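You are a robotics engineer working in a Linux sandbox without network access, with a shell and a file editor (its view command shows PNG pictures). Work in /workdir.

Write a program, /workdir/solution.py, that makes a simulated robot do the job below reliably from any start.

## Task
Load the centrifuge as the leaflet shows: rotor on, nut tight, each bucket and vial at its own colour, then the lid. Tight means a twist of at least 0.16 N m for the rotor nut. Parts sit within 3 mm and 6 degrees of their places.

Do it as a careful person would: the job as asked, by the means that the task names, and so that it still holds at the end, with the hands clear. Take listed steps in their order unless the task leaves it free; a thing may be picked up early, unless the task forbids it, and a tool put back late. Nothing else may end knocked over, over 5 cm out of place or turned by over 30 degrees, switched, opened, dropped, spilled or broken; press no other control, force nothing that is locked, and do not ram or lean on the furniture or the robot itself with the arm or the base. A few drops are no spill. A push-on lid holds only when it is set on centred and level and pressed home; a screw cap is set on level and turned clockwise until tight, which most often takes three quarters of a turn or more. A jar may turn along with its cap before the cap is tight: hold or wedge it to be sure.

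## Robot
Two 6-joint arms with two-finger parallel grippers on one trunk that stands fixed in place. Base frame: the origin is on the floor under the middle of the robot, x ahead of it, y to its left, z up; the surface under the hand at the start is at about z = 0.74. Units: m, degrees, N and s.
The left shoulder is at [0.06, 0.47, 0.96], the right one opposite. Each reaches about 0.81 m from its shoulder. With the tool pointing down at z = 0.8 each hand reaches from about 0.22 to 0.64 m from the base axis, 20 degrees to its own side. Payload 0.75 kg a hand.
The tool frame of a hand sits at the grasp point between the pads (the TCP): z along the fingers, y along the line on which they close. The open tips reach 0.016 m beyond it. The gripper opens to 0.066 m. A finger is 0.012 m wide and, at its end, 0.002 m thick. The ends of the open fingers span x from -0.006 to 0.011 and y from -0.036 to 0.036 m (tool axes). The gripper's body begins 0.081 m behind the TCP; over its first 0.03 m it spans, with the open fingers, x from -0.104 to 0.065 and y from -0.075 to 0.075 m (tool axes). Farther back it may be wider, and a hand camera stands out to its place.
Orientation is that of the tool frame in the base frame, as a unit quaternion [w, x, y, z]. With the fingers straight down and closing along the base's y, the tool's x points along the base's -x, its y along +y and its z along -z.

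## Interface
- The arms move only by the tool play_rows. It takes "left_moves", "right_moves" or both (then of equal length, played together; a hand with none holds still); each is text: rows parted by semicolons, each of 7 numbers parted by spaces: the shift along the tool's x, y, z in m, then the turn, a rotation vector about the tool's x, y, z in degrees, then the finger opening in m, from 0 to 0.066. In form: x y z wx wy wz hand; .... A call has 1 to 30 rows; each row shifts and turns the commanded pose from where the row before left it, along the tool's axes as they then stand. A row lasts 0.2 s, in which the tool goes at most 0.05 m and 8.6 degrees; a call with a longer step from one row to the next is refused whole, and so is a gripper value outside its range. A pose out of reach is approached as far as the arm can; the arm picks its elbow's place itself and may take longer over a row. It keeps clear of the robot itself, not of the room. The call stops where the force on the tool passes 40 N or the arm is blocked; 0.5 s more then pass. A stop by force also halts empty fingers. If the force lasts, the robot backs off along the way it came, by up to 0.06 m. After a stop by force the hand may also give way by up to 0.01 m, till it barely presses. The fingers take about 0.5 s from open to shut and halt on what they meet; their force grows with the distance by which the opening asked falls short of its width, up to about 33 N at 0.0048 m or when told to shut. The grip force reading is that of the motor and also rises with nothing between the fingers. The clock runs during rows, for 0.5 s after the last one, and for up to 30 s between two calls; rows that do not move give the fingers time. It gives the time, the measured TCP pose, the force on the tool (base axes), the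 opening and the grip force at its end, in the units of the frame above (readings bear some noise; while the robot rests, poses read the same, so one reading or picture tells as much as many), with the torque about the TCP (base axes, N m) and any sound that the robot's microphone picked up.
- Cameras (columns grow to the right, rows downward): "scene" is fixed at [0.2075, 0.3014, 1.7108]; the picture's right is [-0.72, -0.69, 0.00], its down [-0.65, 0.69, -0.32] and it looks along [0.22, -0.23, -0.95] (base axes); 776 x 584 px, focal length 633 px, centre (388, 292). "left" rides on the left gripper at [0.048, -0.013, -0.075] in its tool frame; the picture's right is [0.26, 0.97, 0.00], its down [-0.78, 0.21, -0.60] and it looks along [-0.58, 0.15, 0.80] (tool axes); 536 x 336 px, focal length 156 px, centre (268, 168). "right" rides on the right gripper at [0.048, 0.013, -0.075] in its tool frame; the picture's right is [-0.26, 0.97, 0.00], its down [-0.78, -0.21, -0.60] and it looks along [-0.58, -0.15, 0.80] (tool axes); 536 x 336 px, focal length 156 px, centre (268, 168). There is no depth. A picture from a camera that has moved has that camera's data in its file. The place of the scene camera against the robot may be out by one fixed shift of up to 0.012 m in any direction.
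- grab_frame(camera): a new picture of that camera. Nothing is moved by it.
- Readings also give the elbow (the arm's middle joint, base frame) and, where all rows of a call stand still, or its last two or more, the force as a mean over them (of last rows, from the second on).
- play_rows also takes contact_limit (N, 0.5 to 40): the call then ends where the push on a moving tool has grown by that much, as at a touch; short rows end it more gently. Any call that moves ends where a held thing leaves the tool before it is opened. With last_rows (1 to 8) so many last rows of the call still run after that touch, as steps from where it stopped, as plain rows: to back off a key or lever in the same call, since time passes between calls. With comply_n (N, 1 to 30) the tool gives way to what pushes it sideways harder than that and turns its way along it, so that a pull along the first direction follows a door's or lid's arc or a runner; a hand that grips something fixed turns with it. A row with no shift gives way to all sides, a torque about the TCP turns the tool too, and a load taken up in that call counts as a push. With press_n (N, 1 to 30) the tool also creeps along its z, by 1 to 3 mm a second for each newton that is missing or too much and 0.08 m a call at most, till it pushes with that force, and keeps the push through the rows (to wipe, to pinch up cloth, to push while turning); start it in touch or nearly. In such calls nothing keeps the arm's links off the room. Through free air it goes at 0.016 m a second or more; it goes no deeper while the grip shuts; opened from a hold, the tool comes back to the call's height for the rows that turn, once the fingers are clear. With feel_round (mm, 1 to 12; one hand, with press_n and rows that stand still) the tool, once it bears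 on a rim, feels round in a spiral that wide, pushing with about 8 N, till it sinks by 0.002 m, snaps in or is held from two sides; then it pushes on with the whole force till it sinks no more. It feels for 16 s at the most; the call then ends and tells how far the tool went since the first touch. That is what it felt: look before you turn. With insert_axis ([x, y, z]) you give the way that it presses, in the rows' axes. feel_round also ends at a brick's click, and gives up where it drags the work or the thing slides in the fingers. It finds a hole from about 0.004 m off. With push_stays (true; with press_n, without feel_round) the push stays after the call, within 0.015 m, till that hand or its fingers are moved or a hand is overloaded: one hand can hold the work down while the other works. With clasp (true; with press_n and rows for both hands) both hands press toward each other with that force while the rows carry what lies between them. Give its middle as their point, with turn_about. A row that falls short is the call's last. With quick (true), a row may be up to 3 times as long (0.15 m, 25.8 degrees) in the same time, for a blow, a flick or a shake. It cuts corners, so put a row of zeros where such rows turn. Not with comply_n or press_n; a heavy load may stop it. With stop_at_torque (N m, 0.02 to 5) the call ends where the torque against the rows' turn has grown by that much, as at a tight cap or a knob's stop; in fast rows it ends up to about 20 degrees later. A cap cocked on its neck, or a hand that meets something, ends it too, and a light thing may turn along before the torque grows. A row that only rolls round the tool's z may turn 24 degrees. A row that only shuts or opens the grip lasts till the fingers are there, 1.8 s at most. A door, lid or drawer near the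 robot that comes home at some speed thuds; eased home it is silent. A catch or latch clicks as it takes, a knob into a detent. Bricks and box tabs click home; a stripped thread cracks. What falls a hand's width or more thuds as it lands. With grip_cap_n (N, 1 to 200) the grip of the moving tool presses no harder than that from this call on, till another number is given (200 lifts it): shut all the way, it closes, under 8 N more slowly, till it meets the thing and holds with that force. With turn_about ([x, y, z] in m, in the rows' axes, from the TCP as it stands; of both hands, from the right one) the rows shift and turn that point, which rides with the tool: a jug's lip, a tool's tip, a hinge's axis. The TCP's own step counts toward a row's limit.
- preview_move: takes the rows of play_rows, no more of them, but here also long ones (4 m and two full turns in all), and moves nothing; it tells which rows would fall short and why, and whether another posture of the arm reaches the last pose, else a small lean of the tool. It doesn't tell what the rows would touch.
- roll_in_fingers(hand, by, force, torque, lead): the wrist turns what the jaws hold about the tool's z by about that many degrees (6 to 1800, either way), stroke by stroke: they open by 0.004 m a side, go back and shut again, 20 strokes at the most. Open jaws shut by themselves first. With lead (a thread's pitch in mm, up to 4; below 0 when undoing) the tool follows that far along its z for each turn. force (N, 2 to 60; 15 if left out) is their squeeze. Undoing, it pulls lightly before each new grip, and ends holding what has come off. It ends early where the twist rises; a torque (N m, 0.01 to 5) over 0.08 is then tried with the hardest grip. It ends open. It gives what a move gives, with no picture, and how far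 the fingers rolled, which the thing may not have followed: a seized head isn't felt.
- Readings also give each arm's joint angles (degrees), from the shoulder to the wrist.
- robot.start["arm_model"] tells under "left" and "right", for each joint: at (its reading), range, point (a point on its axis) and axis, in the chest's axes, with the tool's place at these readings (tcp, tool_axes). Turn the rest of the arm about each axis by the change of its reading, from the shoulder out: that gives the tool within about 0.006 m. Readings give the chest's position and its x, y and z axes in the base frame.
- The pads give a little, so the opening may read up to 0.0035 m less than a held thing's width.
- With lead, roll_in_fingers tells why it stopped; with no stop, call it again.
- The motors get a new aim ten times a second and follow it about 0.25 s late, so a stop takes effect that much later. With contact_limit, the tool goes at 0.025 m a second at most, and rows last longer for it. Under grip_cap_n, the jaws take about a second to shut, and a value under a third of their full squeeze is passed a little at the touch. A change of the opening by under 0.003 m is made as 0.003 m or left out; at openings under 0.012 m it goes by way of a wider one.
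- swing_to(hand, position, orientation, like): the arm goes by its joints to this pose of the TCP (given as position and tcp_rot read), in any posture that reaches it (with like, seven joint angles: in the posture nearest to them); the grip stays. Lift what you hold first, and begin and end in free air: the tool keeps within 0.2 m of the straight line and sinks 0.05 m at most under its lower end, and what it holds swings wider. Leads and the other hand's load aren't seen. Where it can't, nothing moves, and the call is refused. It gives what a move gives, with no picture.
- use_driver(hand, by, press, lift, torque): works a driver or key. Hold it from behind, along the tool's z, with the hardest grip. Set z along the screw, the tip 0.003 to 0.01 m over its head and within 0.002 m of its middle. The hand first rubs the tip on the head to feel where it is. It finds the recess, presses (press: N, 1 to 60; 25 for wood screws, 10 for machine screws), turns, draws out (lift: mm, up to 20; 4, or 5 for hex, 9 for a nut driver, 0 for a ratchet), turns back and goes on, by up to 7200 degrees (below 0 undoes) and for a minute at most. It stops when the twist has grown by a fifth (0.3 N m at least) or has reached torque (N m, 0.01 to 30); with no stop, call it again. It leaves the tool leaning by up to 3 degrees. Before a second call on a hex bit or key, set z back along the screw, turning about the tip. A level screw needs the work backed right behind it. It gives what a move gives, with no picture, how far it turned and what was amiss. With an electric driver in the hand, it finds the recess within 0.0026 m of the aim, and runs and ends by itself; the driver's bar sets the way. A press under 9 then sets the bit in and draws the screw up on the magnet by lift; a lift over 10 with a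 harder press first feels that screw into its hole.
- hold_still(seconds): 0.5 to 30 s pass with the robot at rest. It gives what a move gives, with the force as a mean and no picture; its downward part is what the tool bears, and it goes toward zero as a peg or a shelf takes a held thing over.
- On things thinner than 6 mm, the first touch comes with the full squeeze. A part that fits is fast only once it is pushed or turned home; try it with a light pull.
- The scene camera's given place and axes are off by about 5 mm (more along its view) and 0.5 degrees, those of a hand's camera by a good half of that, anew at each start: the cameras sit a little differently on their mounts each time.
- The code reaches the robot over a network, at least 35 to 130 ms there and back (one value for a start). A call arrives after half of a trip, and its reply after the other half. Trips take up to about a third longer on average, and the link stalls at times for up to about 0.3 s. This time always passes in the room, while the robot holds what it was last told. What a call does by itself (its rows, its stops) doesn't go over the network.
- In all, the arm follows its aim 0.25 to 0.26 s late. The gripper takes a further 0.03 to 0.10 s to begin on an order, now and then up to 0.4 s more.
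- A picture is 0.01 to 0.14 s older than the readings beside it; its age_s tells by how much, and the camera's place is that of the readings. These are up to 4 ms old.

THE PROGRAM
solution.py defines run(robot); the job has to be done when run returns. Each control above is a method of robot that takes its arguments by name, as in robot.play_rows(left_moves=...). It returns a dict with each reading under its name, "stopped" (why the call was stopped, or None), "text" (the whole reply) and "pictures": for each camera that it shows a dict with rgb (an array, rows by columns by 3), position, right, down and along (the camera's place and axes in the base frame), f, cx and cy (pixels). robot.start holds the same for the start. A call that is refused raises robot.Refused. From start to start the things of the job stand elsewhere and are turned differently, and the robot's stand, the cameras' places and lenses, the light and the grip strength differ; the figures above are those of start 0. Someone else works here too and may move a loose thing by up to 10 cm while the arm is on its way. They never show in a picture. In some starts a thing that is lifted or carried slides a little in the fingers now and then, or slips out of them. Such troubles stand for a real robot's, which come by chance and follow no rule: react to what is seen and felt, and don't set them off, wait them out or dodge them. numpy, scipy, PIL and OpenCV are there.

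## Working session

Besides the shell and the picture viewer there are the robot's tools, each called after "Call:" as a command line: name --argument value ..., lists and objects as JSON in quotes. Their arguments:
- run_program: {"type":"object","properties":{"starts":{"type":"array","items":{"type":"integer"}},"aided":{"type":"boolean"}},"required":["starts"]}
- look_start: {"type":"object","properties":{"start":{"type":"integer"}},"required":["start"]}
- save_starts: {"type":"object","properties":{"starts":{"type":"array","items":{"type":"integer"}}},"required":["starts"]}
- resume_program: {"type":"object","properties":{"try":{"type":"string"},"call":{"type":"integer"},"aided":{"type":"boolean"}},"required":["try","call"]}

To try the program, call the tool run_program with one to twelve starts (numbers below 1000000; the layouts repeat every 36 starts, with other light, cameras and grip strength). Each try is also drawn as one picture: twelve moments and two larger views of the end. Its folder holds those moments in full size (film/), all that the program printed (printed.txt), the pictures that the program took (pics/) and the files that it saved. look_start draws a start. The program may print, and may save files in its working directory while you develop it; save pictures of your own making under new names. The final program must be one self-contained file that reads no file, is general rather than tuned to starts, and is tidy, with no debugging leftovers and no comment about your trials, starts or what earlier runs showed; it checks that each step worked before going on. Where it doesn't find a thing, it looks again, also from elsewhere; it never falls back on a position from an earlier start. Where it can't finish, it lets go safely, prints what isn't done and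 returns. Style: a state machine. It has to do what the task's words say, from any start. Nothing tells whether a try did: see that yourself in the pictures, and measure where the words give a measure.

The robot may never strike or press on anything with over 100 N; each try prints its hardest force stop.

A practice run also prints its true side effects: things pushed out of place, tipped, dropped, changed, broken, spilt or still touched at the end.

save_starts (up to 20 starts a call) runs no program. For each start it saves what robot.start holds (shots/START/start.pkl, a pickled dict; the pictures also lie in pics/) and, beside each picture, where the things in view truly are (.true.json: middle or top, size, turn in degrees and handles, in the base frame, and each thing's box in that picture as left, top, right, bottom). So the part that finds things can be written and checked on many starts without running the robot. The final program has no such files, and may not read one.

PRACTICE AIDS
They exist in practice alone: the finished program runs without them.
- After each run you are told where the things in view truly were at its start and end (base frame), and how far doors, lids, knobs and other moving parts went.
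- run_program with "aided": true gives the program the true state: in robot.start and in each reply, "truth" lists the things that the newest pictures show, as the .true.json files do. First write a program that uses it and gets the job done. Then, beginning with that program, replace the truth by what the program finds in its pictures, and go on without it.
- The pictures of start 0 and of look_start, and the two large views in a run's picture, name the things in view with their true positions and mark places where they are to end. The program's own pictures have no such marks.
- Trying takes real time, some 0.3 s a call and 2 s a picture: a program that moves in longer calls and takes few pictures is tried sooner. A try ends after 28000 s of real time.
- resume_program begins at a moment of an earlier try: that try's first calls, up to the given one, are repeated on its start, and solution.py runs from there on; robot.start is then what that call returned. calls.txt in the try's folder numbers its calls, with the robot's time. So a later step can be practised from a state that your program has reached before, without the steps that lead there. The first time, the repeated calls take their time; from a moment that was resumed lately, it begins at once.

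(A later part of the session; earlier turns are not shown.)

```bash
cd /workdir && cat src/80_job.py
```

```text
# ---------------------------------------------------------------- the job

# Points that the hands look at: always the first four, the others while a part is lacking.
LOOKOUTS = ((-.11, .19), (.08, .22), (-.1, -.2), (.08, -.2), (-.17, -.12), (-.1, -.32), (-.18, -.28), (.16, -.24),
            (-.16, 0), (.035, 0), (-.19, .14), (-.16, .3), (-.02, .14), (-.04, .31), (.15, .28))
MOST_SETBACKS, MOST_SWING = 25, 18 * DEG
TIGHT, NUT_TURNS = .175, 10


class Slot:
    """The place of one part: on the spindle, or at a point of the part in another slot."""

    def __init__(self, sort, colour=None, carrier=None, at=(0, 0)):
        self.sort, self.colour, self.carrier, self.at, self.part = sort, colour, carrier, at, None

    def __str__(self):
        return str(self.sort(None, self.colour))

    @property
    def T(self):
        xy = outer(self.carrier.part.T, (*self.at, 0))[:2] if self.carrier else SPINDLE
        return pose((*xy, self.sort.seat))

    def takes(self, part):
        return type(part) is self.sort and part.colour == self.colour

    def holds(self, part):
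        off = part.T[:3, 3] - self.T[:3, 3]
        turn = abs(wrap(heading(part.T), np.pi)) * part.keyed
        level = max(tilt(part.T), turn) < 6 * DEG
        return self.takes(part) and level and norm(off[:2]) < part.astray and off[2] < part.proud

    def fill(self, part):
        self.part, part.placed = part, True
        part.T = pose(part.T[:3, 3], rz(heading(part.T)))


class Job:
    """A state machine: each state is a method that does one step and returns the next state."""

    def __init__(self, robot):
        self.robot, self.cell = robot, Cell(robot)
        rotor = Slot(Rotor)
        buckets = [Slot(Bucket, colour, rotor, at) for colour, at in Rotor.holes]
        self.nut = Slot(Nut)
        self.stages = [[rotor], [self.nut], buckets, [Slot(Vial, slot.colour, slot) for slot in buckets], [Slot(Lid)]]
        self.slot = self.part = self.transfer = self.origin = self.taken_at = None
        self.screwed = self.tight = self.diverted = False
        self.setbacks, self.surveys, self.replans = [], 0, 0

    def run(self):
        state = self.survey
        while state:
            try:
                state = state()
            except (Setback, self.robot.Refused, np.linalg.LinAlgError) as setback:
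                self.setbacks.append(str(setback))
                if self.cell.active:
                    self.cell.active.shunned.append(self.cell.active.tool)
                state = {MOST_SETBACKS + 3: self.finish, MOST_SETBACKS + 4: None}.get(len(self.setbacks), self.recover)
        missing = [str(slot) for stage in self.stages for slot in stage if not slot.part]
        if missing:
            print(f"Not done, as {self.setbacks[-1]}. Not in place: {', '.join(missing)}.")
        if not self.tight:
            print("Not done: the rotor nut was not felt to be tight.")

    # Helpers

    @property
    def arm(self):
        return self.transfer.arm

    def lacking(self):
        """The empty slots for which no part is known."""
        spare, out = self.cell.loose(), []
        for slot in (slot for stage in self.stages for slot in stage if not slot.part):
            part = next(filter(slot.takes, spare), None)
            spare.remove(part) if part else out.append(slot)
        return out

    def target(self):
        """Where the held part is to go, by the newest measurements."""
        T = self.transfer.target
        return pose(self.slot.T[:3, 3], T[:3, :3]) if self.transfer.final else T

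    def tool_for(self, height):
        """The tool's pose that holds the part at a height over its target."""
        return shifted(self.target(), EZ * height) @ inverse(self.cell.in_hand)

    def height(self):
        """How far the held part is over its target."""
        return self.part.T[2, 3] - self.target()[2, 3]

    def engaged(self):
        """Whether the held part is already some way into its place."""
        off = (self.arm.tool @ self.cell.in_hand - self.target())[:3, 3]
        return self.transfer.final and norm(off[:2]) < .005 and off[2] < self.part.deep

    def check_hold(self):
        if not -.0045 < self.arm.opening - width_in(self.part, self.transfer.hold) < .002:
            raise Setback(f"the {self.part} is not between the fingers")

    def watch(self):
        """Measure the held part and what it goes into, in one picture."""
        self.check_hold()
        cell, final = self.cell, self.transfer.final
        off = (self.arm.tool @ cell.in_hand - self.target())[:3, 3]
        in_sight = final and self.slot.carrier and norm(off[:2]) < .03 and off[2] > self.part.entry + .012
        carrier = self.slot.carrier.part if in_sight else None
        cell.look_in_hand(self.arm, cell.look(self.arm, carrier, carrier and carrier.play)[0])
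        if final and cell.in_hand[:3, 2] @ self.transfer.hold[2, :3] < np.cos(MOST_SWING):
            raise Setback(f"the {self.part} has swung round in the fingers")

    def let_go(self):
        self.arm.set_grip(min(max(width_in(self.part, self.transfer.hold), self.part.width) + .007, WIDEST))
        self.cell.held = None

    def track(self, shift):
        if not self.cell.look(self.arm, self.part, self.part.freedom(shift, 3 * DEG))[1]:
            raise Setback(f"the {self.part} is not where it was")

    # States

    def survey(self):
        """Find the kit and the parts from afar."""
        cell = self.cell
        cell.park()
        for choice in np.roll(range(len(PARKING)), self.surveys):
            for arm in cell.arms:
                arm.swing(cell.parking(arm, choice))
            if cell.overview():
                break
        else:
            raise Setback("the kit is not to be seen")
        self.surveys += 1
        if self.slot:
            return self.review
        for arm in cell.arms:
            arm.calibrate_mount()
        return self.search

    def review(self):
        """Look into the bowl, each time from another angle, and see which places of this stage are truly filled."""
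        cell = self.cell
        view = cell.look_at(np.array([*SPINDLE, RIM]), .19, (20, 20, 0, -20, 35)[self.surveys % 5] * DEG)
        for slot in next(stage for stage in self.stages if self.slot in stage) if view else ():
            near = [part for part in filter(slot.takes, cell.loose()) if norm((part.T - slot.T)[:2, 3]) < .015]
            part = slot.part or (near[0] if near else slot.sort(slot.T, slot.colour))
            before, known = part.T, part in cell.parts
            fit = align(view, loose=part, loose_cov=part.freedom(.0015, 3 * DEG) + variances(0, 0, part.proud / 4, 0, 0, 0))
            share = fit.hits[1] / fit.samples[1] if fit.samples[1] >= 25 else .45
            colour = colour_shown(view, part) if part.colour else 1
            possible = known or any(empty.takes(part) for empty in self.lacking())
            if possible and share > .55 and colour > .85 and slot.holds(part):
                cell.parts += [] if known else [part]
                slot.fill(part)
            elif known and (share < .3 or (fit.samples[1] >= 25 and max(share, colour) < .55)):
                cell.parts.remove(part)
                slot.part = None
            else:
                part.T = before
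        return self.search

    def search(self):
        """Look closer with the hands: once all round the board, and further on while a part is lacking."""
        for k, point in enumerate(LOOKOUTS):
            if self.lacking() or (k < 4 and not self.slot):
                view = self.cell.look_at(np.array([*point, .025]), .22 if k < 4 else .19, -7 * DEG)
                if view:
                    self.cell.take_stock(view)
        return self.choose

    def choose(self):
        """Pick the next slot, the part for it and the way to get it there."""
        cell = self.cell
        if len(self.setbacks) > MOST_SETBACKS:
            return self.finish
        if self.nut.part and not self.screwed:
            return self.tighten
        slots = next(filter(None, ([slot for slot in stage if not slot.part] for stage in self.stages)), None)
        if not slots:
            return self.finish
        if any(slot in self.lacking() for slot in slots):
            self.setbacks.append("a part is not to be found")
            cell.levels = ALL_LEVELS
            return self.survey if self.setbacks.count(self.setbacks[-1]) < 6 else self.finish
        # The hardest place to reach comes first, while there is most room round it.
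        for slot in sorted(slots, key=lambda s: -min(norm((arm.root(arm.errors) - s.T)[:2, 3]) for arm in cell.arms)):
            for detours in (False, True):
                plans = [(plan_transfer(cell.arms, part, slot.T, cell.obstacles(part), detours), part)
                         for part in filter(slot.takes, cell.loose())]
                self.transfer, self.part = min(plans, key=lambda plan: plan[0].cost + 5 * (plan[1].detail < SURE))
                if self.transfer.cost < (np.inf if detours else STOP_COST + 2):
                    self.slot = slot
                    return self.approach
        for part in filter(slots[0].takes, cell.loose()):
            cell.parts.remove(part)
        raise Setback(f"there is no way to take the {slots[0]} to its place")

    def approach(self):
        """Go over the part and make sure that it lies as the plan has it."""
        cell, part, planned = self.cell, self.part, self.part.T
        cell.travel(self.arm, shifted(planned @ self.transfer.hold, EZ * .05), min(self.transfer.opening + .01, WIDEST))
        part.detail = 0
        cell.take_stock(cell.look(self.arm)[0], part if len(part.tilts) > 1 else None)
        for now in filter(self.slot.takes, cell.loose()):
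            if now.keyed:
                now.T = min(now.T, now.T @ pose(R=rz(np.pi)), key=lambda T: norm(gap(planned, T)))
            elif not now.lying:
                now.T = pose(now.T[:3, 3], between(planned[:3, 2], now.T[:3, 2]) @ planned[:3, :3])
            step = gap(planned, now.T)
            if norm(step[:3]) < .004 and norm(step[3:]) < 8 * DEG:
                self.part, self.replans = now, 0
                return self.grasp
        self.replans += 1
        if self.replans > 4:
            self.replans = 0
            raise Setback(f"the {part} is not where it was")
        return self.choose

    def grasp(self):
        cell, arm, part, hold = self.cell, self.arm, self.part, self.transfer.hold
        part.views = []
        for height, doubt in ((.022, .002), (0, .001)):
            arm.move(shifted(part.T @ hold, EZ * height), pace=.007, grip=self.transfer.opening)
            self.track(doubt)
        arm.settle(part.T @ hold, .0012)
        arm.set_grip(0)
        self.check_hold()
        cell.look(arm, part, part.freedom(.002, 3 * DEG))
        cell.take(arm, part)
        self.origin, self.taken_at, self.diverted = part.T, arm.tool, False
        cell.rise(arm, .045)
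        self.watch()
        return self.insert if self.transfer.final else self.set_down

    def set_down(self):
        """Put the held part down on its resting place."""
        self.cell.travel(self.arm, self.tool_for(.03))
        self.watch()
        self.arm.move(self.tool_for(.012), pace=.006)
        self.watch()
        for depth in (.002, .005):
            self.arm.move(self.tool_for(-depth), pace=.004, free=False)
            self.watch()
            if self.height() < .0015:
                break
        return self.release

    def insert(self):
        """Lower the part into its place; if it lands on the rim, come back up and aim away from that side."""
        cell, arm, entry, aside = self.cell, self.arm, self.part.entry, np.zeros(3)
        cell.travel(arm, self.tool_for(entry + .035))
        self.watch()
        for _ in range(8):
            for over in (.018, .011, .005):
                arm.move(cell.raised(arm, shifted(self.tool_for(entry + over), aside), -1), pace=.005)
                if over != .011:
                    self.watch()
            arm.move(shifted(self.tool_for(entry - .007), aside), pace=.004, free=False)
            self.watch()
            if self.height() < max(entry - .003, self.part.proud):
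                arm.move(self.tool_for(self.transfer.height), pace=.004, free=False)
                self.watch()
                if self.height() < self.part.deep:
                    return self.release
            aside = .0006 * unit((self.target() - self.part.T)[:3, 3] * [1, 1, 0])
            cell.rise(arm, entry + .025 - self.height())
        raise Setback(f"the {self.part} does not go into its place")

    def release(self):
        cell, part = self.cell, self.part
        self.let_go()
        T, final = self.target(), self.transfer.final
        xy = (T if final and self.slot.carrier else part.T)[:2, 3]
        part.T = pose((*xy, T[2, 3] + .005 * (final and self.slot is self.nut)), T[:3, :3])
        cell.rise(self.arm, .04)
        return self.check

    def check(self):
        """See that the part stands where it was put."""
        part, final = self.part, self.transfer.final
        seen = self.cell.look(self.arm, part, part.freedom(.002, 3 * DEG) + variances(0, 0, .003 * final, .03 * final, .03 * final, 0))[1]
        if not seen or (final and not self.slot.holds(part)):
            raise Setback(f"the {part} did not stay where it was put")
        if final:
            self.slot.fill(part)
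        return self.review if final and all(slot.part for slot in self.stages[-2]) and not self.stages[-1][0].part else self.choose

    def tighten(self):
        """Screw the nut down stroke by stroke, till it sits on the rotor and has borne the twist twice."""
        cell, nut, rotor = self.cell, self.nut.part, self.stages[0][0].part
        arm, hold, arc = plan_stroke(cell.arms, nut, cell.obstacles(nut))
        if not arm:
            raise Setback("there is no room to turn the nut")
        opening, borne, levels = nut.width + .009, [], []
        angles = np.linspace(0, arc, int(arc / (7.3 * DEG)) + 2)

        def tool(angle):
            return pose((*SPINDLE, nut.T[2, 3]), rz(-angle)) @ hold

        cell.travel(arm, shifted(tool(0), EZ * .025), opening)
        for _ in range(int(NUT_TURNS * 2 * np.pi / arc)):
            cell.look(arm, nut, variances(.0005, .0005, .001, 0, 0, 0))
            levels.append(nut.T[2, 3])
            arm.settle(tool(0), .0022)
            arm.set_grip(0)
            if abs(arm.opening - nut.width) > .004:
                raise Setback("the nut is not between the fingers")
            borne.append(False)
            try:
                arm.move(*map(tool, angles[1:]), free=False, stop_at_torque=TIGHT)
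            except TorqueReached:
                borne[-1] = True
            arm.set_grip(opening)
            down = levels[-1] < max(nut.seat, rotor.T[2, 3] + rotor.height) + .003
            self.tight = sum(borne[-3:]) >= 2 and down or sum(borne[-5:]) == 5
            stalled = sum(level < levels[-1] + .0004 for level in levels) * arc > 3 * np.pi
            if self.tight or (stalled and down):
                self.screwed = True
                cell.rise(arm, .04)
                return self.survey
            reached = min(angles, key=lambda angle: norm(gap(tool(angle), arm.tool)))
            arm.move(*map(tool, angles[angles <= max(reached - .01, 0)][::-1]))
        raise Setback("the nut does not get tight")

    def recover(self):
        """After a setback: get the hand clear, put down what it still holds, and take stock anew."""
        cell, arm = self.cell, self.cell.active
        if arm:
            if cell.held:
                arm.set_grip(0)
                if abs(arm.opening - width_in(cell.held, self.transfer.hold)) < .0045:
                    return self.release if self.engaged() else self.put_back if self.diverted else self.put_aside
                cell.parts.remove(cell.held)
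                cell.held = None
            arm.set_grip(min(max(arm.opening + .007, arm.grip), WIDEST))
            cell.rise(arm, .05)
        for part in cell.loose():
            part.detail = min(part.detail, SURE)
        return self.survey if len(self.setbacks) <= MOST_SETBACKS else self.finish

    def put_aside(self):
        """Find the easiest resting place for the held part, as it now sits in the fingers."""
        cell, arm, part = self.cell, self.arm, self.part
        self.diverted = True
        cell.rise(arm, .04)
        cell.look_in_hand(arm, cell.look(arm)[0])
        bodies, part.T = cell.obstacles(part), self.origin
        places = [T for T in (*resting_places(part, bodies), self.origin) if T is not self.origin or not in_rack(part)]
        places = np.array([T @ pose(R=rz(turn)) for T in places for turn in HEADINGS]).reshape(-1, 4, 4)
        tools = places @ inverse(cell.in_hand)
        spare = np.subtract(*gripper_room(tools, arm.opening + .008, bodies)).min(1)
        costs = strain(arm, tools, .035) + np.where(spare > 0, .004 / (abs(spare) + .001), np.inf)
        costs += 2 * tools[:, 2, 2] - 3 * places[:, 2, 2] + places[:, 2, 3] / .06
        if not np.isfinite(costs).any():
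            return self.put_back
        self.transfer = self.transfer._replace(target=places[np.argmin(costs)], final=False)
        return self.set_down

    def put_back(self):
        """Return the held part to where it was taken from, and let it go there."""
        self.cell.travel(self.arm, shifted(self.taken_at, EZ * .05))
        with suppress(Setback):
            self.arm.move(self.taken_at, pace=.005, free=False)
        self.let_go()
        self.part.T = self.origin
        return self.recover

    def finish(self):
        """Lower whatever is still held till it touches, let go, and take the hand clear."""
        cell, arm = self.cell, self.cell.active
        if cell.held:
            with suppress(Setback):
                arm.move(shifted(arm.tool, EZ * (TABLE - (arm.tool @ cell.in_hand)[2, 3])), free=False, contact_limit=10)
            self.let_go()
            cell.rise(arm, .06)
        cell.park()


def run(robot):
    Job(robot).run()
```

```bash
cd /workdir && cat src/70_cell.py
```

```text
# ---------------------------------------------------------------- the work cell

# Where the hands wait, in the robot's frame, for the left side.
PARKING = ((.3, .46, 1.05), (.22, .66, 1.05))
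# The gap that a travelling hand keeps from things, and the detail from which on a sighting is trusted.
BERTH, SURE = .028, 400

InHand = namedtuple("InHand", "hold hits samples")


def fit_in_hand(view, part, tool, hold, slide, swing):
    """Fit a held part's pose in the tool's frame: it slides mostly downward, and swings about the pads."""
    part.T, closing = tool @ hold, tool[:3, 1]
    across = unit(np.cross(closing, EZ))
    shifts = (np.cross(closing, across) * slide, across * slide / 5, closing * .0003)
    axis = part.T[:3, 2]
    turns = (closing * swing * (abs(closing @ axis) < .7), np.cross(closing, axis) * (.3 * DEG + swing / 15),
             axis * swing * part.keyed)
    spread = np.array([*(np.r_[shift, 0, 0, 0] for shift in shifts),
                       *(np.r_[np.cross(turn, part.T[:3, 3] - outer(tool, PAD)), turn] for turn in turns)])
    fit = align(view, loose=part, loose_cov=spread.T @ spread)
    return InHand(inverse(tool) @ part.T, fit.hits[1], fit.samples[1])


class Cell:
    """The arms, the kit and the parts as they are known, with the moves and looks that all steps share."""

    def __init__(self, robot):
        self.robot, self.kit, self.parts = robot, Kit(), []
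        self.arms = [Arm(robot, side) for side in ("left", "right")]
        self.base, self.feeder, self.active, self.levels = None, None, None, LOW_LEVELS
        self.held, self.in_hand, self.as_taken = None, None, None

    def obstacles(self, but=None):
        return [self.kit, *surroundings(self.base, self.feeder), *(part for part in self.parts if part is not but)]

    def loose(self):
        return [part for part in self.parts if not part.placed and part is not self.held]

    # Looking

    def overview(self):
        """Find the kit and the parts with the scene camera; False if the kit is not to be seen."""
        view = View(self.robot.grab_frame(camera="scene")["pictures"]["scene"])
        base = find_kit(view, self.kit)
        if base is None:
            return False
        if self.base is None or norm(gap(inverse(base), inverse(self.base)) * [1, 1, 1, .3, .3, .3]) > .004:
            self.base, self.parts = base, [part for part in self.parts if part.placed]
            for arm in self.arms:
                arm.base = base
        self.take_stock(view)
        return True

    def look(self, arm, part=None, cov=None):
        """Take a picture with a hand, place it on the kit, and refine the pose of one part in it.

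        Returns the view, and whether that part was seen.
        """
        if self.held:
            self.held.T = arm.tool @ self.in_hand
        view = arm.picture([self.kit, *self.parts])
        landmarks = [self.kit] + [p for p in self.parts if p.placed and p.kind == "rotor" and p is not part]
        before = part and part.T
        for doubt in (0, 8):
            arm.cov[arm.DRIFT, arm.DRIFT] += doubt * arm.DRIFT_COV
            fit = locate(view, landmarks, arm.camera_uncertainty()[1], part, cov)
            if fit:
                break
        else:
            arm.doubt()
            raise Setback("the kit is not where it was")
        seen = fit.hits[1] >= max(8, .45 * fit.samples[1])
        arm.learn(view, fit)
        view.blockers[0].T = view.T @ inverse(arm.mount)
        if part and not seen:
            part.T = before
        return view, seen

    def take_stock(self, view, doubted=None):
        """Bring the list of loose parts up to date with a view; a doubted part has to be found anew."""
        self.feeder = self.feeder or find_feeder(view)
        matches = {part: recognise(view, part) for part in self.loose()}
        unsure = [part for part, match in matches.items() if match is None or match < .7 or part is doubted]
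        found = Search(view, self.kit, [part for part in self.parts if part not in unsure], self.levels).find()
        for old, match in matches.items():
            new = min(found, key=lambda part: norm(part.middle - old.middle), default=None)
            if old in unsure and new and norm(new.middle - old.middle) < .016:
                found.remove(new)
                kept = new if old is doubted or new.detail > .9 * old.detail else old
            elif match is None:
                continue
            elif match < .45:
                self.parts.remove(old)
                continue
            else:
                kept = old
            self.parts[self.parts.index(old)], kept.views = kept, [*old.views[-3:], view]
            if old is doubted and (kept.lying or isinstance(kept, Nut)):
                reconsider(kept, self.kit)
        for new in sorted(found, key=lambda part: -part.detail):
            lacking = sum(str(part) == str(new) for part in self.parts) < new.count
            clear = room(outer(new.T, new.points * (.5, .5, 1)), self.parts).min() > 0
            if clear and (lacking or new.detail > SURE) and not (self.feeder and self.feeder.distance(new.middle) < 0):
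                self.parts.append(new)
                new.views = [view]
        for part in self.loose():
            push_clear(part)

    def take(self, arm, part):
        self.held, part.placed, self.levels = part, False, LOW_LEVELS
        self.in_hand = self.as_taken = inverse(arm.tool) @ part.T

    def look_in_hand(self, arm, view):
        """Measure how the held part sits in the fingers, and notice if it has slid or swung."""
        part, tool = self.held, view.T @ inverse(arm.mount)
        near, far = (fit_in_hand(view, part, tool, self.as_taken, *doubt) for doubt in ((.0004, .6 * DEG), (.005, 10 * DEG)))
        moved = norm(outer(far.hold, part.points) - outer(self.as_taken, part.points)).max()
        if far.hits > max(1.1 * near.hits + 2, .4 * far.samples) or (moved > .003 and far.hits >= max(near.hits, .6 * far.samples)):
            self.as_taken = far.hold
            near = far
        self.in_hand = near.hold
        part.T = arm.tool @ self.in_hand

    # Moving

    def clearance(self, arm, tools):
        """For each tool pose, how near the gripper or what it holds comes to anything else."""
        tools, bodies = np.array(tools), self.obstacles(self.held)
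        gaps = gripper_room(tools, arm.opening if self.held else arm.grip, bodies)[0].min(1)
        if self.held:
            load = np.array([outer(T @ self.in_hand, self.held.points) for T in tools])
            gaps = np.minimum(gaps, room(load, bodies).min(1))
        return gaps

    def raised(self, arm, T, level):
        """T lifted to a level, then tipped and drawn in as far as the wrist's range and the arm's reach demand."""
        T = shifted(T, EZ * max(level - T[2, 3], 0))
        for _ in range(3):
            q = arm.joints_for(T)
            T = T @ pose(R=rot(rz(-q[5]) @ EY * min(JOINT_RANGE[4, 1] - q[4], 0)))
        wrist = T[:3, 3] - T[:3, 2] * HAND - arm.root(arm.errors)[:3, 3]
        excess = norm(wrist[:2]) - np.sqrt(.598 ** 2 - wrist[2] ** 2)
        return shifted(T, -unit(wrist * [1, 1, 0]) * max(excess, 0))

    def rise(self, arm, height):
        arm.move(self.raised(arm, arm.tool, arm.tool[2, 3] + height), pace=.008)

    def travel(self, arm, goal, grip=None):
        """Go to a pose through free air, no higher than it takes to keep clear of things."""
        if self.active not in (None, arm):
            self.park()
        self.active = arm
        root, goal, best = arm.root(arm.errors), self.raised(arm, goal, -1), None
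        for level in np.arange(.03, .31, .03):
            up, over = self.raised(arm, arm.tool, level), self.raised(arm, goal, level)
            across = np.linspace(*arm.postures(np.array([up, over]))[0], 25)
            spare = self.clearance(arm, [root @ forward(q)[0] for q in across]).min() - BERTH
            for low, high in ((arm.tool, up), (goal, over)):
                gaps = self.clearance(arm, [nudged(low, gap(low, high) * t) for t in np.linspace(0, 1, 9)])
                spare = min(spare, gaps.min() - min(gaps[0] - .002, BERTH))
            if best is None or spare > best[0] + .002:
                best = spare, up, over
            if spare >= 0:
                break
        arm.hop(*best[1:], goal, grip)

    def parking(self, arm, choice=0):
        return pose(np.multiply(PARKING[choice], (1, arm.sign, 1)), ry(np.pi))

    def park(self):
        """Take the working hand out of the way."""
        if self.active:
            self.travel(self.active, self.base @ self.parking(self.active))
            self.active = None

    def look_at(self, X, distance, lean):
        """A view of a point from a distance, by the hand that gets there best at about a lean, or None."""
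        best = (np.inf, None, None)
        for arm in self.arms:
            T = np.tile(np.eye(4), (len(LEANS), len(HEADINGS), 1, 1))
            T[..., :3, :3] = HOLDS[ON_HEAD]
            T[..., :3, 3] = X - HOLDS[ON_HEAD] @ (arm.mount[:3, 3] + arm.mount[:3, 2] * distance)
            costs = (strain(arm, T) + abs(LEANS[:, None] - lean) / (10 * DEG)).ravel()
            order = np.argsort(costs)[:60]
            T = T.reshape(-1, 4, 4)[order]
            costs = np.where(self.clearance(arm, T) > .03, costs[order], np.inf)
            if costs.min() < best[0]:
                best = costs.min(), arm, T[np.argmin(costs)]
        _, arm, T = best
        if arm:
            self.travel(arm, T, WIDEST)
            return self.look(arm)[0]
        return None
```

```bash
cd /workdir && cat src/50_arm.py src/60_plan.py
```

```text
# ---------------------------------------------------------------- the arms

UPPER_ARM, FOREARM, HAND = np.hypot(.06, .3), .3, .2
ELBOW_OFFSET = np.arctan2(.06, .3)
JOINT_RANGE = np.array([(-170, 170), (-100, 68), (14, 172), (-168, 168), (8, 122), (-168, 168)]) * DEG
WIDEST = .066
PAD = np.array([.0027, 0, .0095])

# Sections of a finger: z, lowest and highest x, nearest and farthest y from its gripping face.
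FINGER = np.array([(.0155, -.0021, .0074, 0, .0027), (-.03, -.0185, .017, .0045, .0216),
                   (-.038, -.0213, .0265, .0053, .028), (-.048, -.025, .0305, .0063, .028),
                   (-.06, -.025, .025, .0063, .028), (-.08, -.017, .023, .0063, .04)])
GRIPPER_BOXES = (((-.016, .023), (-.076, .076), (-.103, -.08)), ((.045, .067), (-.024, .024), (-.094, -.069)),
                 ((-.106, -.052), (-.025, .025), (-.14, -.1)), ((-.032, .03), (-.035, .035), (-.21, -.11)))


def finger_points(sections, opening, side):
    return np.array([(x, side * (y + opening / 2), z) for z, x0, x1, y0, y1 in sections
                     for x, y in itertools.product((x0, (x0 + x1) / 2, x1), (y0, y1))])


def gripper_points(opening):
    """Points on the gripper in the tool's frame, and the gap that each should keep from things."""
    levels = np.array([.0155, .008, 0, -.009, -.019, -.03, -.038, -.048, -.06, -.07])
    sections = np.transpose([np.interp(-levels, -FINGER[:, 0], column) for column in FINGER.T])
    groups = [finger_points(sections, opening, side) for side in (-1, 1)]
    for box in GRIPPER_BOXES:
        groups.append(list(itertools.product(*(np.linspace(a, b, int((b - a) / .03) + 2) for a, b in box))))
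    points = np.vstack(groups)
    return points, np.interp(-points[:, 2], (-.0155, .03, .09), (0, .003, .007))


class Fingers(Body):
    faint, sample_pixels = 6.0, 2.0

    def __init__(self, T, opening):
        super().__init__(T)
        self.opening = opening
        self.solids = [Hull(finger_points(sections, opening, side), .0008)
                       for side in (-1, 1) for sections in (FINGER[:2], FINGER[1:])]
        self.solids.append(Box((-.03, .023), (-.076, .076), (-.103, -.06)))

    def edges(self, eye):
        front, back, heel = (.0074, 0, .0155), (-.0021, 0, .0155), (-.02, .0049, -.0345)
        rows = []
        for a, b in ((front, back), (back, heel), ((.0074, .0027, .0155), (.0126, .0131, -.0095))):
            for side in (-1, 1):
                ends = (np.array([a, b, (0, .003, 0)]) + [0, self.opening / 2, 0]) * [1, side, 1]
                rows.append(line(*ends[:2], unit(ends[2] - ends[:2].mean(0)), DARK, .001))
        return np.vstack(rows)


def forward(q):
    """The tool's pose and the elbow's place, from the shoulder."""
    fore = rz(q[0]) @ ry(q[1] + q[2])
    elbow = (rz(q[0]) @ ry(q[1] + ELBOW_OFFSET))[:, 2] * UPPER_ARM
    R = fore @ rz(q[3]) @ ry(q[4]) @ rz(q[5])
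    return pose(elbow + fore[:, 2] * FOREARM + R[:, 2] * HAND, R), elbow


def backward(T):
    """Joint angles for one or many tool poses from the shoulder, and how far out the wrist is."""
    R = T[..., :3, :3]
    wrist = T[..., :3, 3] - R[..., 2] * HAND
    d = norm(wrist)
    turn, lean = np.arctan2(wrist[..., 1], wrist[..., 0]), np.arctan2(norm(wrist[..., :2]), wrist[..., 2])
    a = np.arccos(np.clip((UPPER_ARM ** 2 + d * d - FOREARM ** 2) / (2 * UPPER_ARM * d), -1, 1))
    b = np.arccos(np.clip((FOREARM ** 2 + d * d - UPPER_ARM ** 2) / (2 * FOREARM * d), -1, 1))
    c, s, cf, sf = np.cos(turn), np.sin(turn), np.cos(lean + b), np.sin(lean + b)
    M = np.stack([np.stack(axis, -1) for axis in ((c * cf, s * cf, -sf), (-s, c, 0 * c), (c * sf, s * sf, cf))], -2) @ R
    return np.stack([turn, lean - a - ELBOW_OFFSET, a + b + ELBOW_OFFSET, np.arctan2(M[..., 1, 2], M[..., 0, 2]),
                     np.arccos(np.clip(M[..., 2, 2], -1, 1)), np.arctan2(M[..., 2, 1], -M[..., 2, 0])], -1), d


def quaternion_matrix(q):
    q = unit(np.array(q, float))
    return rot(unit(q[1:]) * 2 * np.arctan2(norm(q[1:]), q[0]))


def matrix_quaternion(R):
    v = rotvec(R)
    return [np.cos(norm(v) / 2), *(unit(v) * np.sin(norm(v) / 2))]


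class Setback(Exception):
    """A step did not work as it should have."""


class TorqueReached(Setback):
    """A turn ended at the torque that it was given as its limit."""


class Arm:
    """One arm: its commands, its readings, and a running estimate of how they differ from the truth."""
    OFFSETS, SAG, BASE, DRIFT = slice(0, 6), slice(6, 9), slice(9, 15), slice(15, 21)
    DRIFT_COV = variances([.002] * 3, [.5 * DEG] * 3)
    # For each joint: its finest step, the scatter of its stops, and how fast its bias changes on the way.
    FINE = np.array([.03, .1, .12, .1, .08, .15]) * DEG
    SCATTER = np.array([.04, .2, .3, .22, .25, .2]) * DEG
    WANDER = np.array([.12, 1, 1, .9, .8, .6]) * DEG

    def __init__(self, robot, side):
        self.robot, self.side = robot, side
        self.sign = 1 if side == "left" else -1
        self.shoulder = pose(np.add(robot.start["chest position"], (.06, .47 * self.sign, 0)))
        self.mount = pose((.048, -.013 * self.sign, -.075), rz(-14.84 * DEG * self.sign) @ ry(-36.62 * DEG) @ rz(90 * DEG))
        self.base = pose()
        self.errors, self.cov = np.zeros(21), None
        self.doubt()
        self.friction = np.c_[np.zeros(6), np.ones(6)]
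        self.friction_cov = np.array([variances(3 * scatter, .35) for scatter in self.SCATTER])
        self.q, self.shunned = None, []
        self.read(robot.start)
        self.start_afresh()
        self.grip = WIDEST

    # Readings and the true pose

    def doubt(self):
        """Trust the errors learned so far no more than a first guess."""
        self.cov = variances(np.array([.7, 1, 1.5, 2, 2, 3]) * DEG, [2 * DEG] * 3, (.012, .012, .007), [.5 * DEG] * 3, [0] * 6)
        self.cov[self.DRIFT, self.DRIFT] = self.DRIFT_COV

    def read(self, reply):
        side = self.side
        self.reading = pose(reply[side + "_position"], quaternion_matrix(reply[side + "_tcp_rot"]))
        self.opening = reply[side + "_opening"]
        self.force, self.torque = np.array(reply[side + "_ft_force"]), np.array(reply[side + "_ft_torque"])
        q = np.array(reply[side + "_joint angles"])[[0, 1, 3, 4, 5, 6]] * DEG
        q *= np.where([1, 0, 0, 1, 0, 1], -self.sign, 1)
        # The joint readings are coarser than the tool's position: refine them by it.
        T = forward(q)[0]
        J = np.transpose([gap(T, forward(q + 1e-6 * e)[0])[:3] / 1e-6 for e in np.eye(6)])
        q += np.linalg.lstsq(J, inner(self.shoulder, self.reading[:3, 3]) - T[:3, 3], rcond=.05)[0]
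        if self.q is not None:
            keep = np.ones(21)
            keep[self.DRIFT] = np.exp(-norm((q - self.q) * [1, 1, .6, .5, .5, .4]) / 1.5 - .003)
            self.errors *= keep
            self.cov *= np.outer(keep, keep)
            self.cov[self.DRIFT, self.DRIFT] += (1 - keep[-1] ** 2) * self.DRIFT_COV
        self.q = q

    def bend(self, q, errors):
        """True joint angles less their readings."""
        T, elbow = forward(q)
        out = rz(q[0])[:, 0]
        wrist = T[:3, 3] - T[:3, 2] * HAND
        hand = wrist + .5 * HAND * T[:3, 2]
        loads = np.array([hand @ out - .5, (hand - elbow) @ out - .3, (hand - wrist) @ out * np.cos(q[3])])
        bend = errors[self.OFFSETS].copy()
        bend[[1, 2, 4]] += errors[self.SAG] * loads / .5
        return bend

    def root(self, errors):
        return nudged(self.base @ self.shoulder, errors[self.BASE])

    def tool_at(self, q, errors):
        return nudged(self.root(errors) @ forward(q + self.bend(q, errors))[0], errors[self.DRIFT])

    @property
    def tool(self):
        """The best estimate of the tool's true pose."""
        return self.tool_at(self.q, self.errors)

    def postures(self, T):
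        """True joint angles and the wrist's distance from the shoulder, for one or many tool poses."""
        return backward(inverse(self.root(self.errors)) @ T)

    def joints_for(self, T):
        """What the joints read when the tool is truly at T."""
        true = self.postures(nudged(T, -self.errors[self.DRIFT]))[0]
        return true - self.bend(true - self.bend(true, self.errors), self.errors)

    # Seeing

    def picture(self, bodies):
        view = View(self.robot.grab_frame(camera=self.side)["pictures"][self.side])
        view.T = self.tool @ self.mount
        view.blockers = [Fingers(self.tool, self.opening), *bodies]
        return view

    def calibrate_mount(self):
        """Find how the camera sits on the gripper, from the fingers in its picture."""
        view = self.picture([])
        view.T, view.blockers = self.mount, []
        fit = align(view, [Fingers(pose(), self.opening)], variances([.003] * 3, [.003] * 3))
        if fit.hits[0] > .5 * fit.samples[0]:
            self.mount = view.T
            return True
        return False

    def camera_uncertainty(self):
        camera = self.tool @ self.mount
        H = np.transpose([gap(camera, self.tool_at(self.q, self.errors + 1e-6 * e) @ self.mount) / 1e-6 for e in np.eye(21)])
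        return H, H @ self.cov @ H.T + variances([.0003] * 3, [.1 * DEG] * 3)

    def learn(self, view, fit):
        """Take in where a picture was found to be taken from."""
        H, prior = self.camera_uncertainty()
        gain = self.cov @ H.T @ np.linalg.inv(prior)
        self.errors += gain @ fit.step[:6]
        self.cov -= gain @ (prior - fit.cov[:6, :6]) @ gain.T
        self.errors[self.DRIFT] += gap(self.tool, view.T @ inverse(self.mount)) * .7

    # Moving

    def friction_terms(self, q):
        """How each joint's reading less its aim depends on its bias and on its slack."""
        widths = np.array([.14, .25 + 1.1 * norm(forward(q)[0][:2, 3]), .45, .12, .15, .1]) * DEG
        return np.c_[np.ones(6), -self.lead * widths]

    def play(self, aims, grip=None, **options):
        """Command a run of joint aims, one a row or more if they lie far apart."""
        self.grip = self.grip if grip is None else grip
        rows = []
        for aim in aims:
            target = forward(aim)[0]
            step = gap(self.command, target)
            start, n = self.command, int(max(norm(step[:3]) / .045, norm(step[3:]) / (8.5 * DEG))) + 1
            for k in range(1, n + 1):
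                before, self.command = self.command, nudged(start, step * k / n)
                row = inverse(before) @ self.command
                rows.append(" ".join(f"{x:.6f}" for x in (*row[:3, 3], *rotvec(row[:3, :3]) / DEG, self.grip)))
        for first in range(0, len(rows), 30):
            reply = self.robot.play_rows(**{self.side + "_moves": "; ".join(rows[first:first + 30])}, **options)
            self.read(reply)
            if reply["stopped"]:
                self.start_afresh()
                tight = "stop_at_torque" in options and "torque" in reply["stopped"]
                raise (TorqueReached if tight else Setback)(f"the {self.side} arm was {reply['stopped']}")
            if any("out of reach" in key for key in reply):
                meant = self.command
                self.command = forward(self.q - (self.friction_terms(self.q) * self.friction).sum(1))[0]
                if norm(gap(meant, self.command) * [1, 1, 1, .1, .1, .1]) > .008:
                    raise Setback(f"the {self.side} arm could not reach its aim")

    def start_afresh(self):
        """After a stop or a swing the command is the measured pose."""
        self.command, self.lead = inverse(self.shoulder) @ self.reading, np.zeros(6)
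        self.friction_cov[:, 0, 0] += (4 * self.SCATTER) ** 2

    def follow(self, path, grip=None, free=True, **options):
        """Bring the joint readings along a path, leading each joint by its slack in the way it has to go."""
        before, aims, way = self.q, [], abs(path[-1] - self.q).max()
        for q in path:
            self.lead = np.clip(self.lead + (q - before) / self.FINE, -1, 1)
            terms = self.friction_terms(q)
            aims.append(q - (terms * self.friction).sum(1))
            aims[-1][2] = max(aims[-1][2], ELBOW_OFFSET + 9 * DEG)
            before = q
        self.play(aims, grip, **options)
        self.friction_cov[:, 0, 0] += (self.WANDER * (min(way, .6) + .08)) ** 2
        if free:
            spread = np.einsum("jab,jb->ja", self.friction_cov, terms)
            gain = spread / ((spread * terms).sum(1) + (self.SCATTER * (1 + 2 * min(way, .5))) ** 2)[:, None]
            self.friction += gain * (self.q - backward(self.command)[0] - (terms * self.friction).sum(1))[:, None]
            self.friction[:, 1] = np.clip(self.friction[:, 1], .2, 2.2)
            self.friction_cov -= gain[:, :, None] * spread[:, None]

    def straight(self, start, end, pace):
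        """The joint readings that take the tool straight from one true pose to another."""
        step = gap(start, end)
        n = int(max(norm(step[:3]) / pace, norm(step[3:]) / (7.7 * DEG))) + 1
        return [self.joints_for(nudged(start, step * k / n)) for k in range(1, n + 1)]

    def move(self, *poses, pace=.01, grip=None, free=True, **options):
        """Go straight through true tool poses; free says that the tool ends touching nothing."""
        path = [q for start, end in zip((self.tool, *poses), poses) for q in self.straight(start, end, pace)]
        self.follow(path + path[-1:], grip, free, **options)

    def settle(self, T, tolerance):
        """Correct the tool's place a few times over, till it is near enough to T."""
        for k in range(4):
            if norm(gap(T, self.tool)[:3]) > tolerance * (1 + k // 2):
                self.move(T, pace=.006)

    def hop(self, up, over, goal, grip=None):
        """Go straight up to one true tool pose, by the joints over to the next, and straight down to the goal."""
        first, last = self.joints_for(up), self.joints_for(over)
        n = int(max(norm(gap(up, over)[:3]) / .03, abs(last - first).max() / (7 * DEG))) + 1
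        legs = self.straight(self.tool, up, .025), [*np.linspace(first, last, n + 1)[1:]], self.straight(over, goal, .025)
        self.follow([q for leg in legs for q in leg + leg[-1:]], grip)

    def set_grip(self, opening, **options):
        self.play([backward(self.command)[0]] * 2, opening, **options)

    def swing(self, T):
        """Go to a pose in the robot's own frame by the robot's own way."""
        self.read(self.robot.swing_to(hand=self.side, position=list(T[:3, 3]), orientation=matrix_quaternion(T[:3, :3])))
        self.start_afresh()


# ---------------------------------------------------------------- planning

LEANS = np.arange(-90, 91, 7.5) * DEG
HEADINGS = np.arange(36) * 10 * DEG
# The tool's orientations on a part, in that part's frame, for every heading: one on its head at
# each lean from its axis, then two across its body and two that take it from end to end.
HOLDS = np.array([[rz(h) @ R for h in HEADINGS] for R in [
    *(ry(np.pi - lean) for lean in [*LEANS, LEANS[0], LEANS[-1]]), rot(EX * np.pi / 2), rot(-EX * np.pi / 2)]])
ON_HEAD = slice(len(LEANS))
# The heading that each hold has once the part is turned by each of the headings.
TURNED = (np.arange(36)[:, None] + np.arange(36)) % 36
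STOP_COST = 5.0

Transfer = namedtuple("Transfer", "cost arm hold opening target height final")


class Obstacle(Body):
    def __init__(self, T, *solids):
        super().__init__(T)
        self.solids = solids


def surroundings(base, feeder):
    """The table, what stands behind and beside the board, and the robot's own trunk."""
    return [Obstacle(pose(), Box((-.3, .9), (-1, 1), (-.1, TABLE)), Box((.27, .9), (-1, 1), (-.1, .4)),
                     feeder or Box((-.02, .6), (-.7, -.32), (-.1, FEEDER_TOP))),
            Obstacle(base, Box((-1, .17), (-1, 1), (0, .858)))]


def room(X, bodies):
    """Distance of points from the nearest of the bodies."""
    out = np.ones(X.shape[:-1])
    for body in bodies:
        near = norm(X - body.middle) < body.radius + .06 if isinstance(body, Part) else out > 0
        out[near] = np.minimum(out[near], body.distance(X[near]))
    return out


def gripper_room(tools, opening, bodies):
    """For tool poses: how far each point of the gripper is from the bodies, and the gap that it should keep."""
    points, margins = gripper_points(opening)
    X = points @ np.swapaxes(tools[:, :3, :3], 1, 2) + tools[:, None, :3, 3]
    # The bowl's thin rim could pass between the points on the gripper's body, so to them the bowl is solid.
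    return np.minimum(room(X, bodies), np.where(points[:, 2] < -.065, BOWL.distance(X), 1)), margins


def strain(arm, T, rise=0.0):
    """How awkward tool poses are for an arm: infinite where it cannot take them or rise from them.

    Poses like those in which the arm has had a setback count as more awkward.
    """
    q, stretch = arm.postures(T)
    raised = T.copy()
    raised[..., 2, 3] += rise
    q_raised, stretch_raised = arm.postures(raised)
    cost = (np.maximum(stretch - .55, 0) / .025) ** 2 + (np.maximum(25 * DEG - q[..., 4], 0) / (12 * DEG)) ** 2
    cost += (np.maximum(stretch - .588, 0) / .005) ** 2 + (np.maximum(.3 - stretch, 0) / .04) ** 2
    cost += (q[..., 3] / 1.2) ** 2 + (q[..., 5] / 2) ** 2 + (np.maximum(q_raised[..., 4] - 112 * DEG, 0) / (5 * DEG)) ** 2
    for place in arm.shunned:
        alike = np.einsum("...ij,ij", T[..., :3, :3], place[:3, :3]) > 1 + 2 * np.cos(20 * DEG)
        cost += 3 * (alike & (norm(T[..., :3, 3] - place[:3, 3]) < .06))
    within = ((q > JOINT_RANGE[:, 0]) & (q < JOINT_RANGE[:, 1])).all(-1)
    return np.where(within & (stretch < .596) & (stretch_raised < .601), cost, np.inf)


def holds_on(part):
    heights = [part.grip_height] * len(LEANS) + [.35 * part.height] * 2 + [.5 * part.height] * 2
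    T = np.tile(np.eye(4), (*HOLDS.shape[:2], 1, 1))
    T[..., :3, :3], T[..., :3, 3] = HOLDS, np.outer(heights, EZ)[:, None] - HOLDS @ PAD
    T[-2:] = T[-2:] @ pose(EZ * -.0015)
    return T


def width_in(part, hold):
    body, head = part.solids[-2:]
    across = 2 * np.where(hold[..., 2, :] @ np.r_[PAD, 1] < head.bottom, body.radius, head.radius)
    return np.where(abs(hold[..., 2, 1]) > .7, part.height, across)


def hold_costs(arms, part, T, bodies, plays=(.007, .003), rise=.035):
    """For a part at T, the cost of every hold with every arm, and the opening that goes with it."""
    holds = holds_on(part)
    tools = T @ holds
    strains = np.array([strain(arm, tools, rise) for arm in arms])
    widths = np.maximum(width_in(part, holds), part.width * (tilt(T) < 33 * DEG))
    usable = np.isfinite(strains).any(0) & (abs(tools[..., 2, 1]) < .4) & (tools[..., 2, 2] < .05) & (widths < WIDEST)
    costs, openings = np.full(usable.shape, np.inf), np.zeros(usable.shape)
    if part.radius > part.width:
        bodies = [*bodies, Obstacle(T, part.solids[0])]
    for width, play in itertools.product(np.unique(widths), plays):
        todo, opening = usable & (widths == width) & (costs > 1.5), min(width + 2 * play, WIDEST)
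        space, margins = gripper_room(tools[todo], opening, bodies)
        spare = (space - margins).min(1)
        cost = 3 * np.maximum(1 - spare / .004, 0) ** 2 + 15 * (spare < 0) + 2 - (opening - width) / plays[0]
        graze = (.3 * margins - space).max(1)
        cost += np.where(graze > .0012, np.inf, 25 * (graze > 0))
        openings[todo] = np.where(cost < costs[todo], opening, openings[todo])
        costs[todo] = np.minimum(cost, costs[todo])
    costs[len(LEANS):] += 3
    slant = np.arccos(np.clip(-tools[..., 2, 2], -1, 1))
    return strains + costs + (slant / (45 * DEG)) ** 2 + (tools[..., 2, 1] / .12) ** 2, openings


def resting_places(part, bodies):
    """Free poses in which a part can be put down on the way, upright or else lying."""
    front = min(-.125, -.093 - part.radius)
    places = [(front, y, 0) for y in (-.09, -.045, 0, .045, .09)] + [(.055, y, 0) for y in (-.165, .165)]
    if part.radius < .02:
        places += [(-.068, y, HOUSING.high[2]) for y in (-.078, .078)]
        places += [(*(rack.low + rack.high)[:2] / 2, rack.high[2]) for rack in (BUCKET_RACK, VIAL_RACK)]
    poses = [pose(place) for place in places if BOARD.distance(np.multiply(place, (1, 1, 0)) + [-.007, 0, -.001]) < 0]
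    if part.lying:
        poses += [shifted(T, (*(place - outer(T, EZ * part.height / 2)[:2]), 0))
                  for place in ((-.125, 0), (.02, .16), (.04, -.16)) for T in list(rests(part, 0, part.tilts[-1]))[::2]]
    others = [body for body in bodies if isinstance(body, Part)]
    points = np.vstack([part.points, part.points * (1, 1, .5)])
    poses = [T for T in poses if room(outer(T, points), others).min() > .015
             and min(solid.distance(outer(T, points) + EZ * .006).min() for solid in Kit.solids) > .002]
    return poses + [part.T] * (part.flat and not part.placed)


def plan_transfer(arms, part, goal, bodies, detours):
    """The first transfer of the cheapest way to a goal, with or without stops to take a new hold."""
    taking, openings = hold_costs(arms, part, part.T, bodies)
    # The camera has to see past the part to the hole, and not at a grazing angle.
    sight = np.c_[[*np.minimum(((LEANS / DEG - 8) / 22) ** 2, ((LEANS / DEG + 60) / 15) ** 2 + 3), *[np.inf] * 4]]
    wrong_way = np.where(part.keyed & (np.arange(36) % 18 > 0), np.inf, 0)[:, None]
    ends = np.array([(hold_costs(arms, part, shifted(goal, EZ * max(height, 0)), bodies, (.003,), part.entry + .008 - height)[0]
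                      + sight + 1.5 * k)[..., TURNED] + wrong_way for k, height in enumerate(part.let_go)])
    options = list(ends + (0 if part.flat or part.kind == "lid" else np.inf))
    targets = [(goal, height, True) for height in part.let_go]
    places = resting_places(part, bodies) if detours else []
    if places:
        stops = np.array([hold_costs(arms, part, T, bodies)[0][..., TURNED] + T[2, 3] / .06 for T in places])
        onward = ends.min((0, 3)) + np.array([0 if tilt(T) < 33 * DEG else np.inf for T in places])[:, None, None, None]
        for _ in range(3):
            to_go = STOP_COST + (stops + onward[:, :, :, None]).min((1, 2, 4))
            through = stops + to_go[:, None, None, :, None]
            onward = np.minimum(onward, through.min((0, 3)))
        options += list(through)
        targets += [(T, 0.0, False) for T in places]
    costs = np.array(options) + taking[:, :, None]
    best = option, arm, lean, turn, side = np.unravel_index(np.argmin(costs), costs.shape)
    target, height, final = targets[option]
    return Transfer(costs[best], arms[arm], holds_on(part)[lean, side], openings[lean, side],
                    target @ pose(R=rz(HEADINGS[turn])), height, final)


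def plan_stroke(arms, nut, bodies):
    """The arm, the hold to begin with and the clockwise angle that turn the nut farthest at one go."""
    costs = hold_costs(arms, nut, pose((*SPINDLE, nut.seat)), bodies, (.004,), .03)[0][:, ON_HEAD]
    best = (-np.inf, None, None, 0)
    for (arm, lean, first), count in itertools.product(np.argwhere(costs < 12), range(3, 13)):
        worth = count - abs(LEANS[lean]) * 5 - 3 * costs[arm, lean, (first - np.arange(count + 1)) % 36].max()
        if worth > best[0]:
            best = worth, arms[arm], holds_on(nut)[lean, first], HEADINGS[count]
    return best[1:]
```

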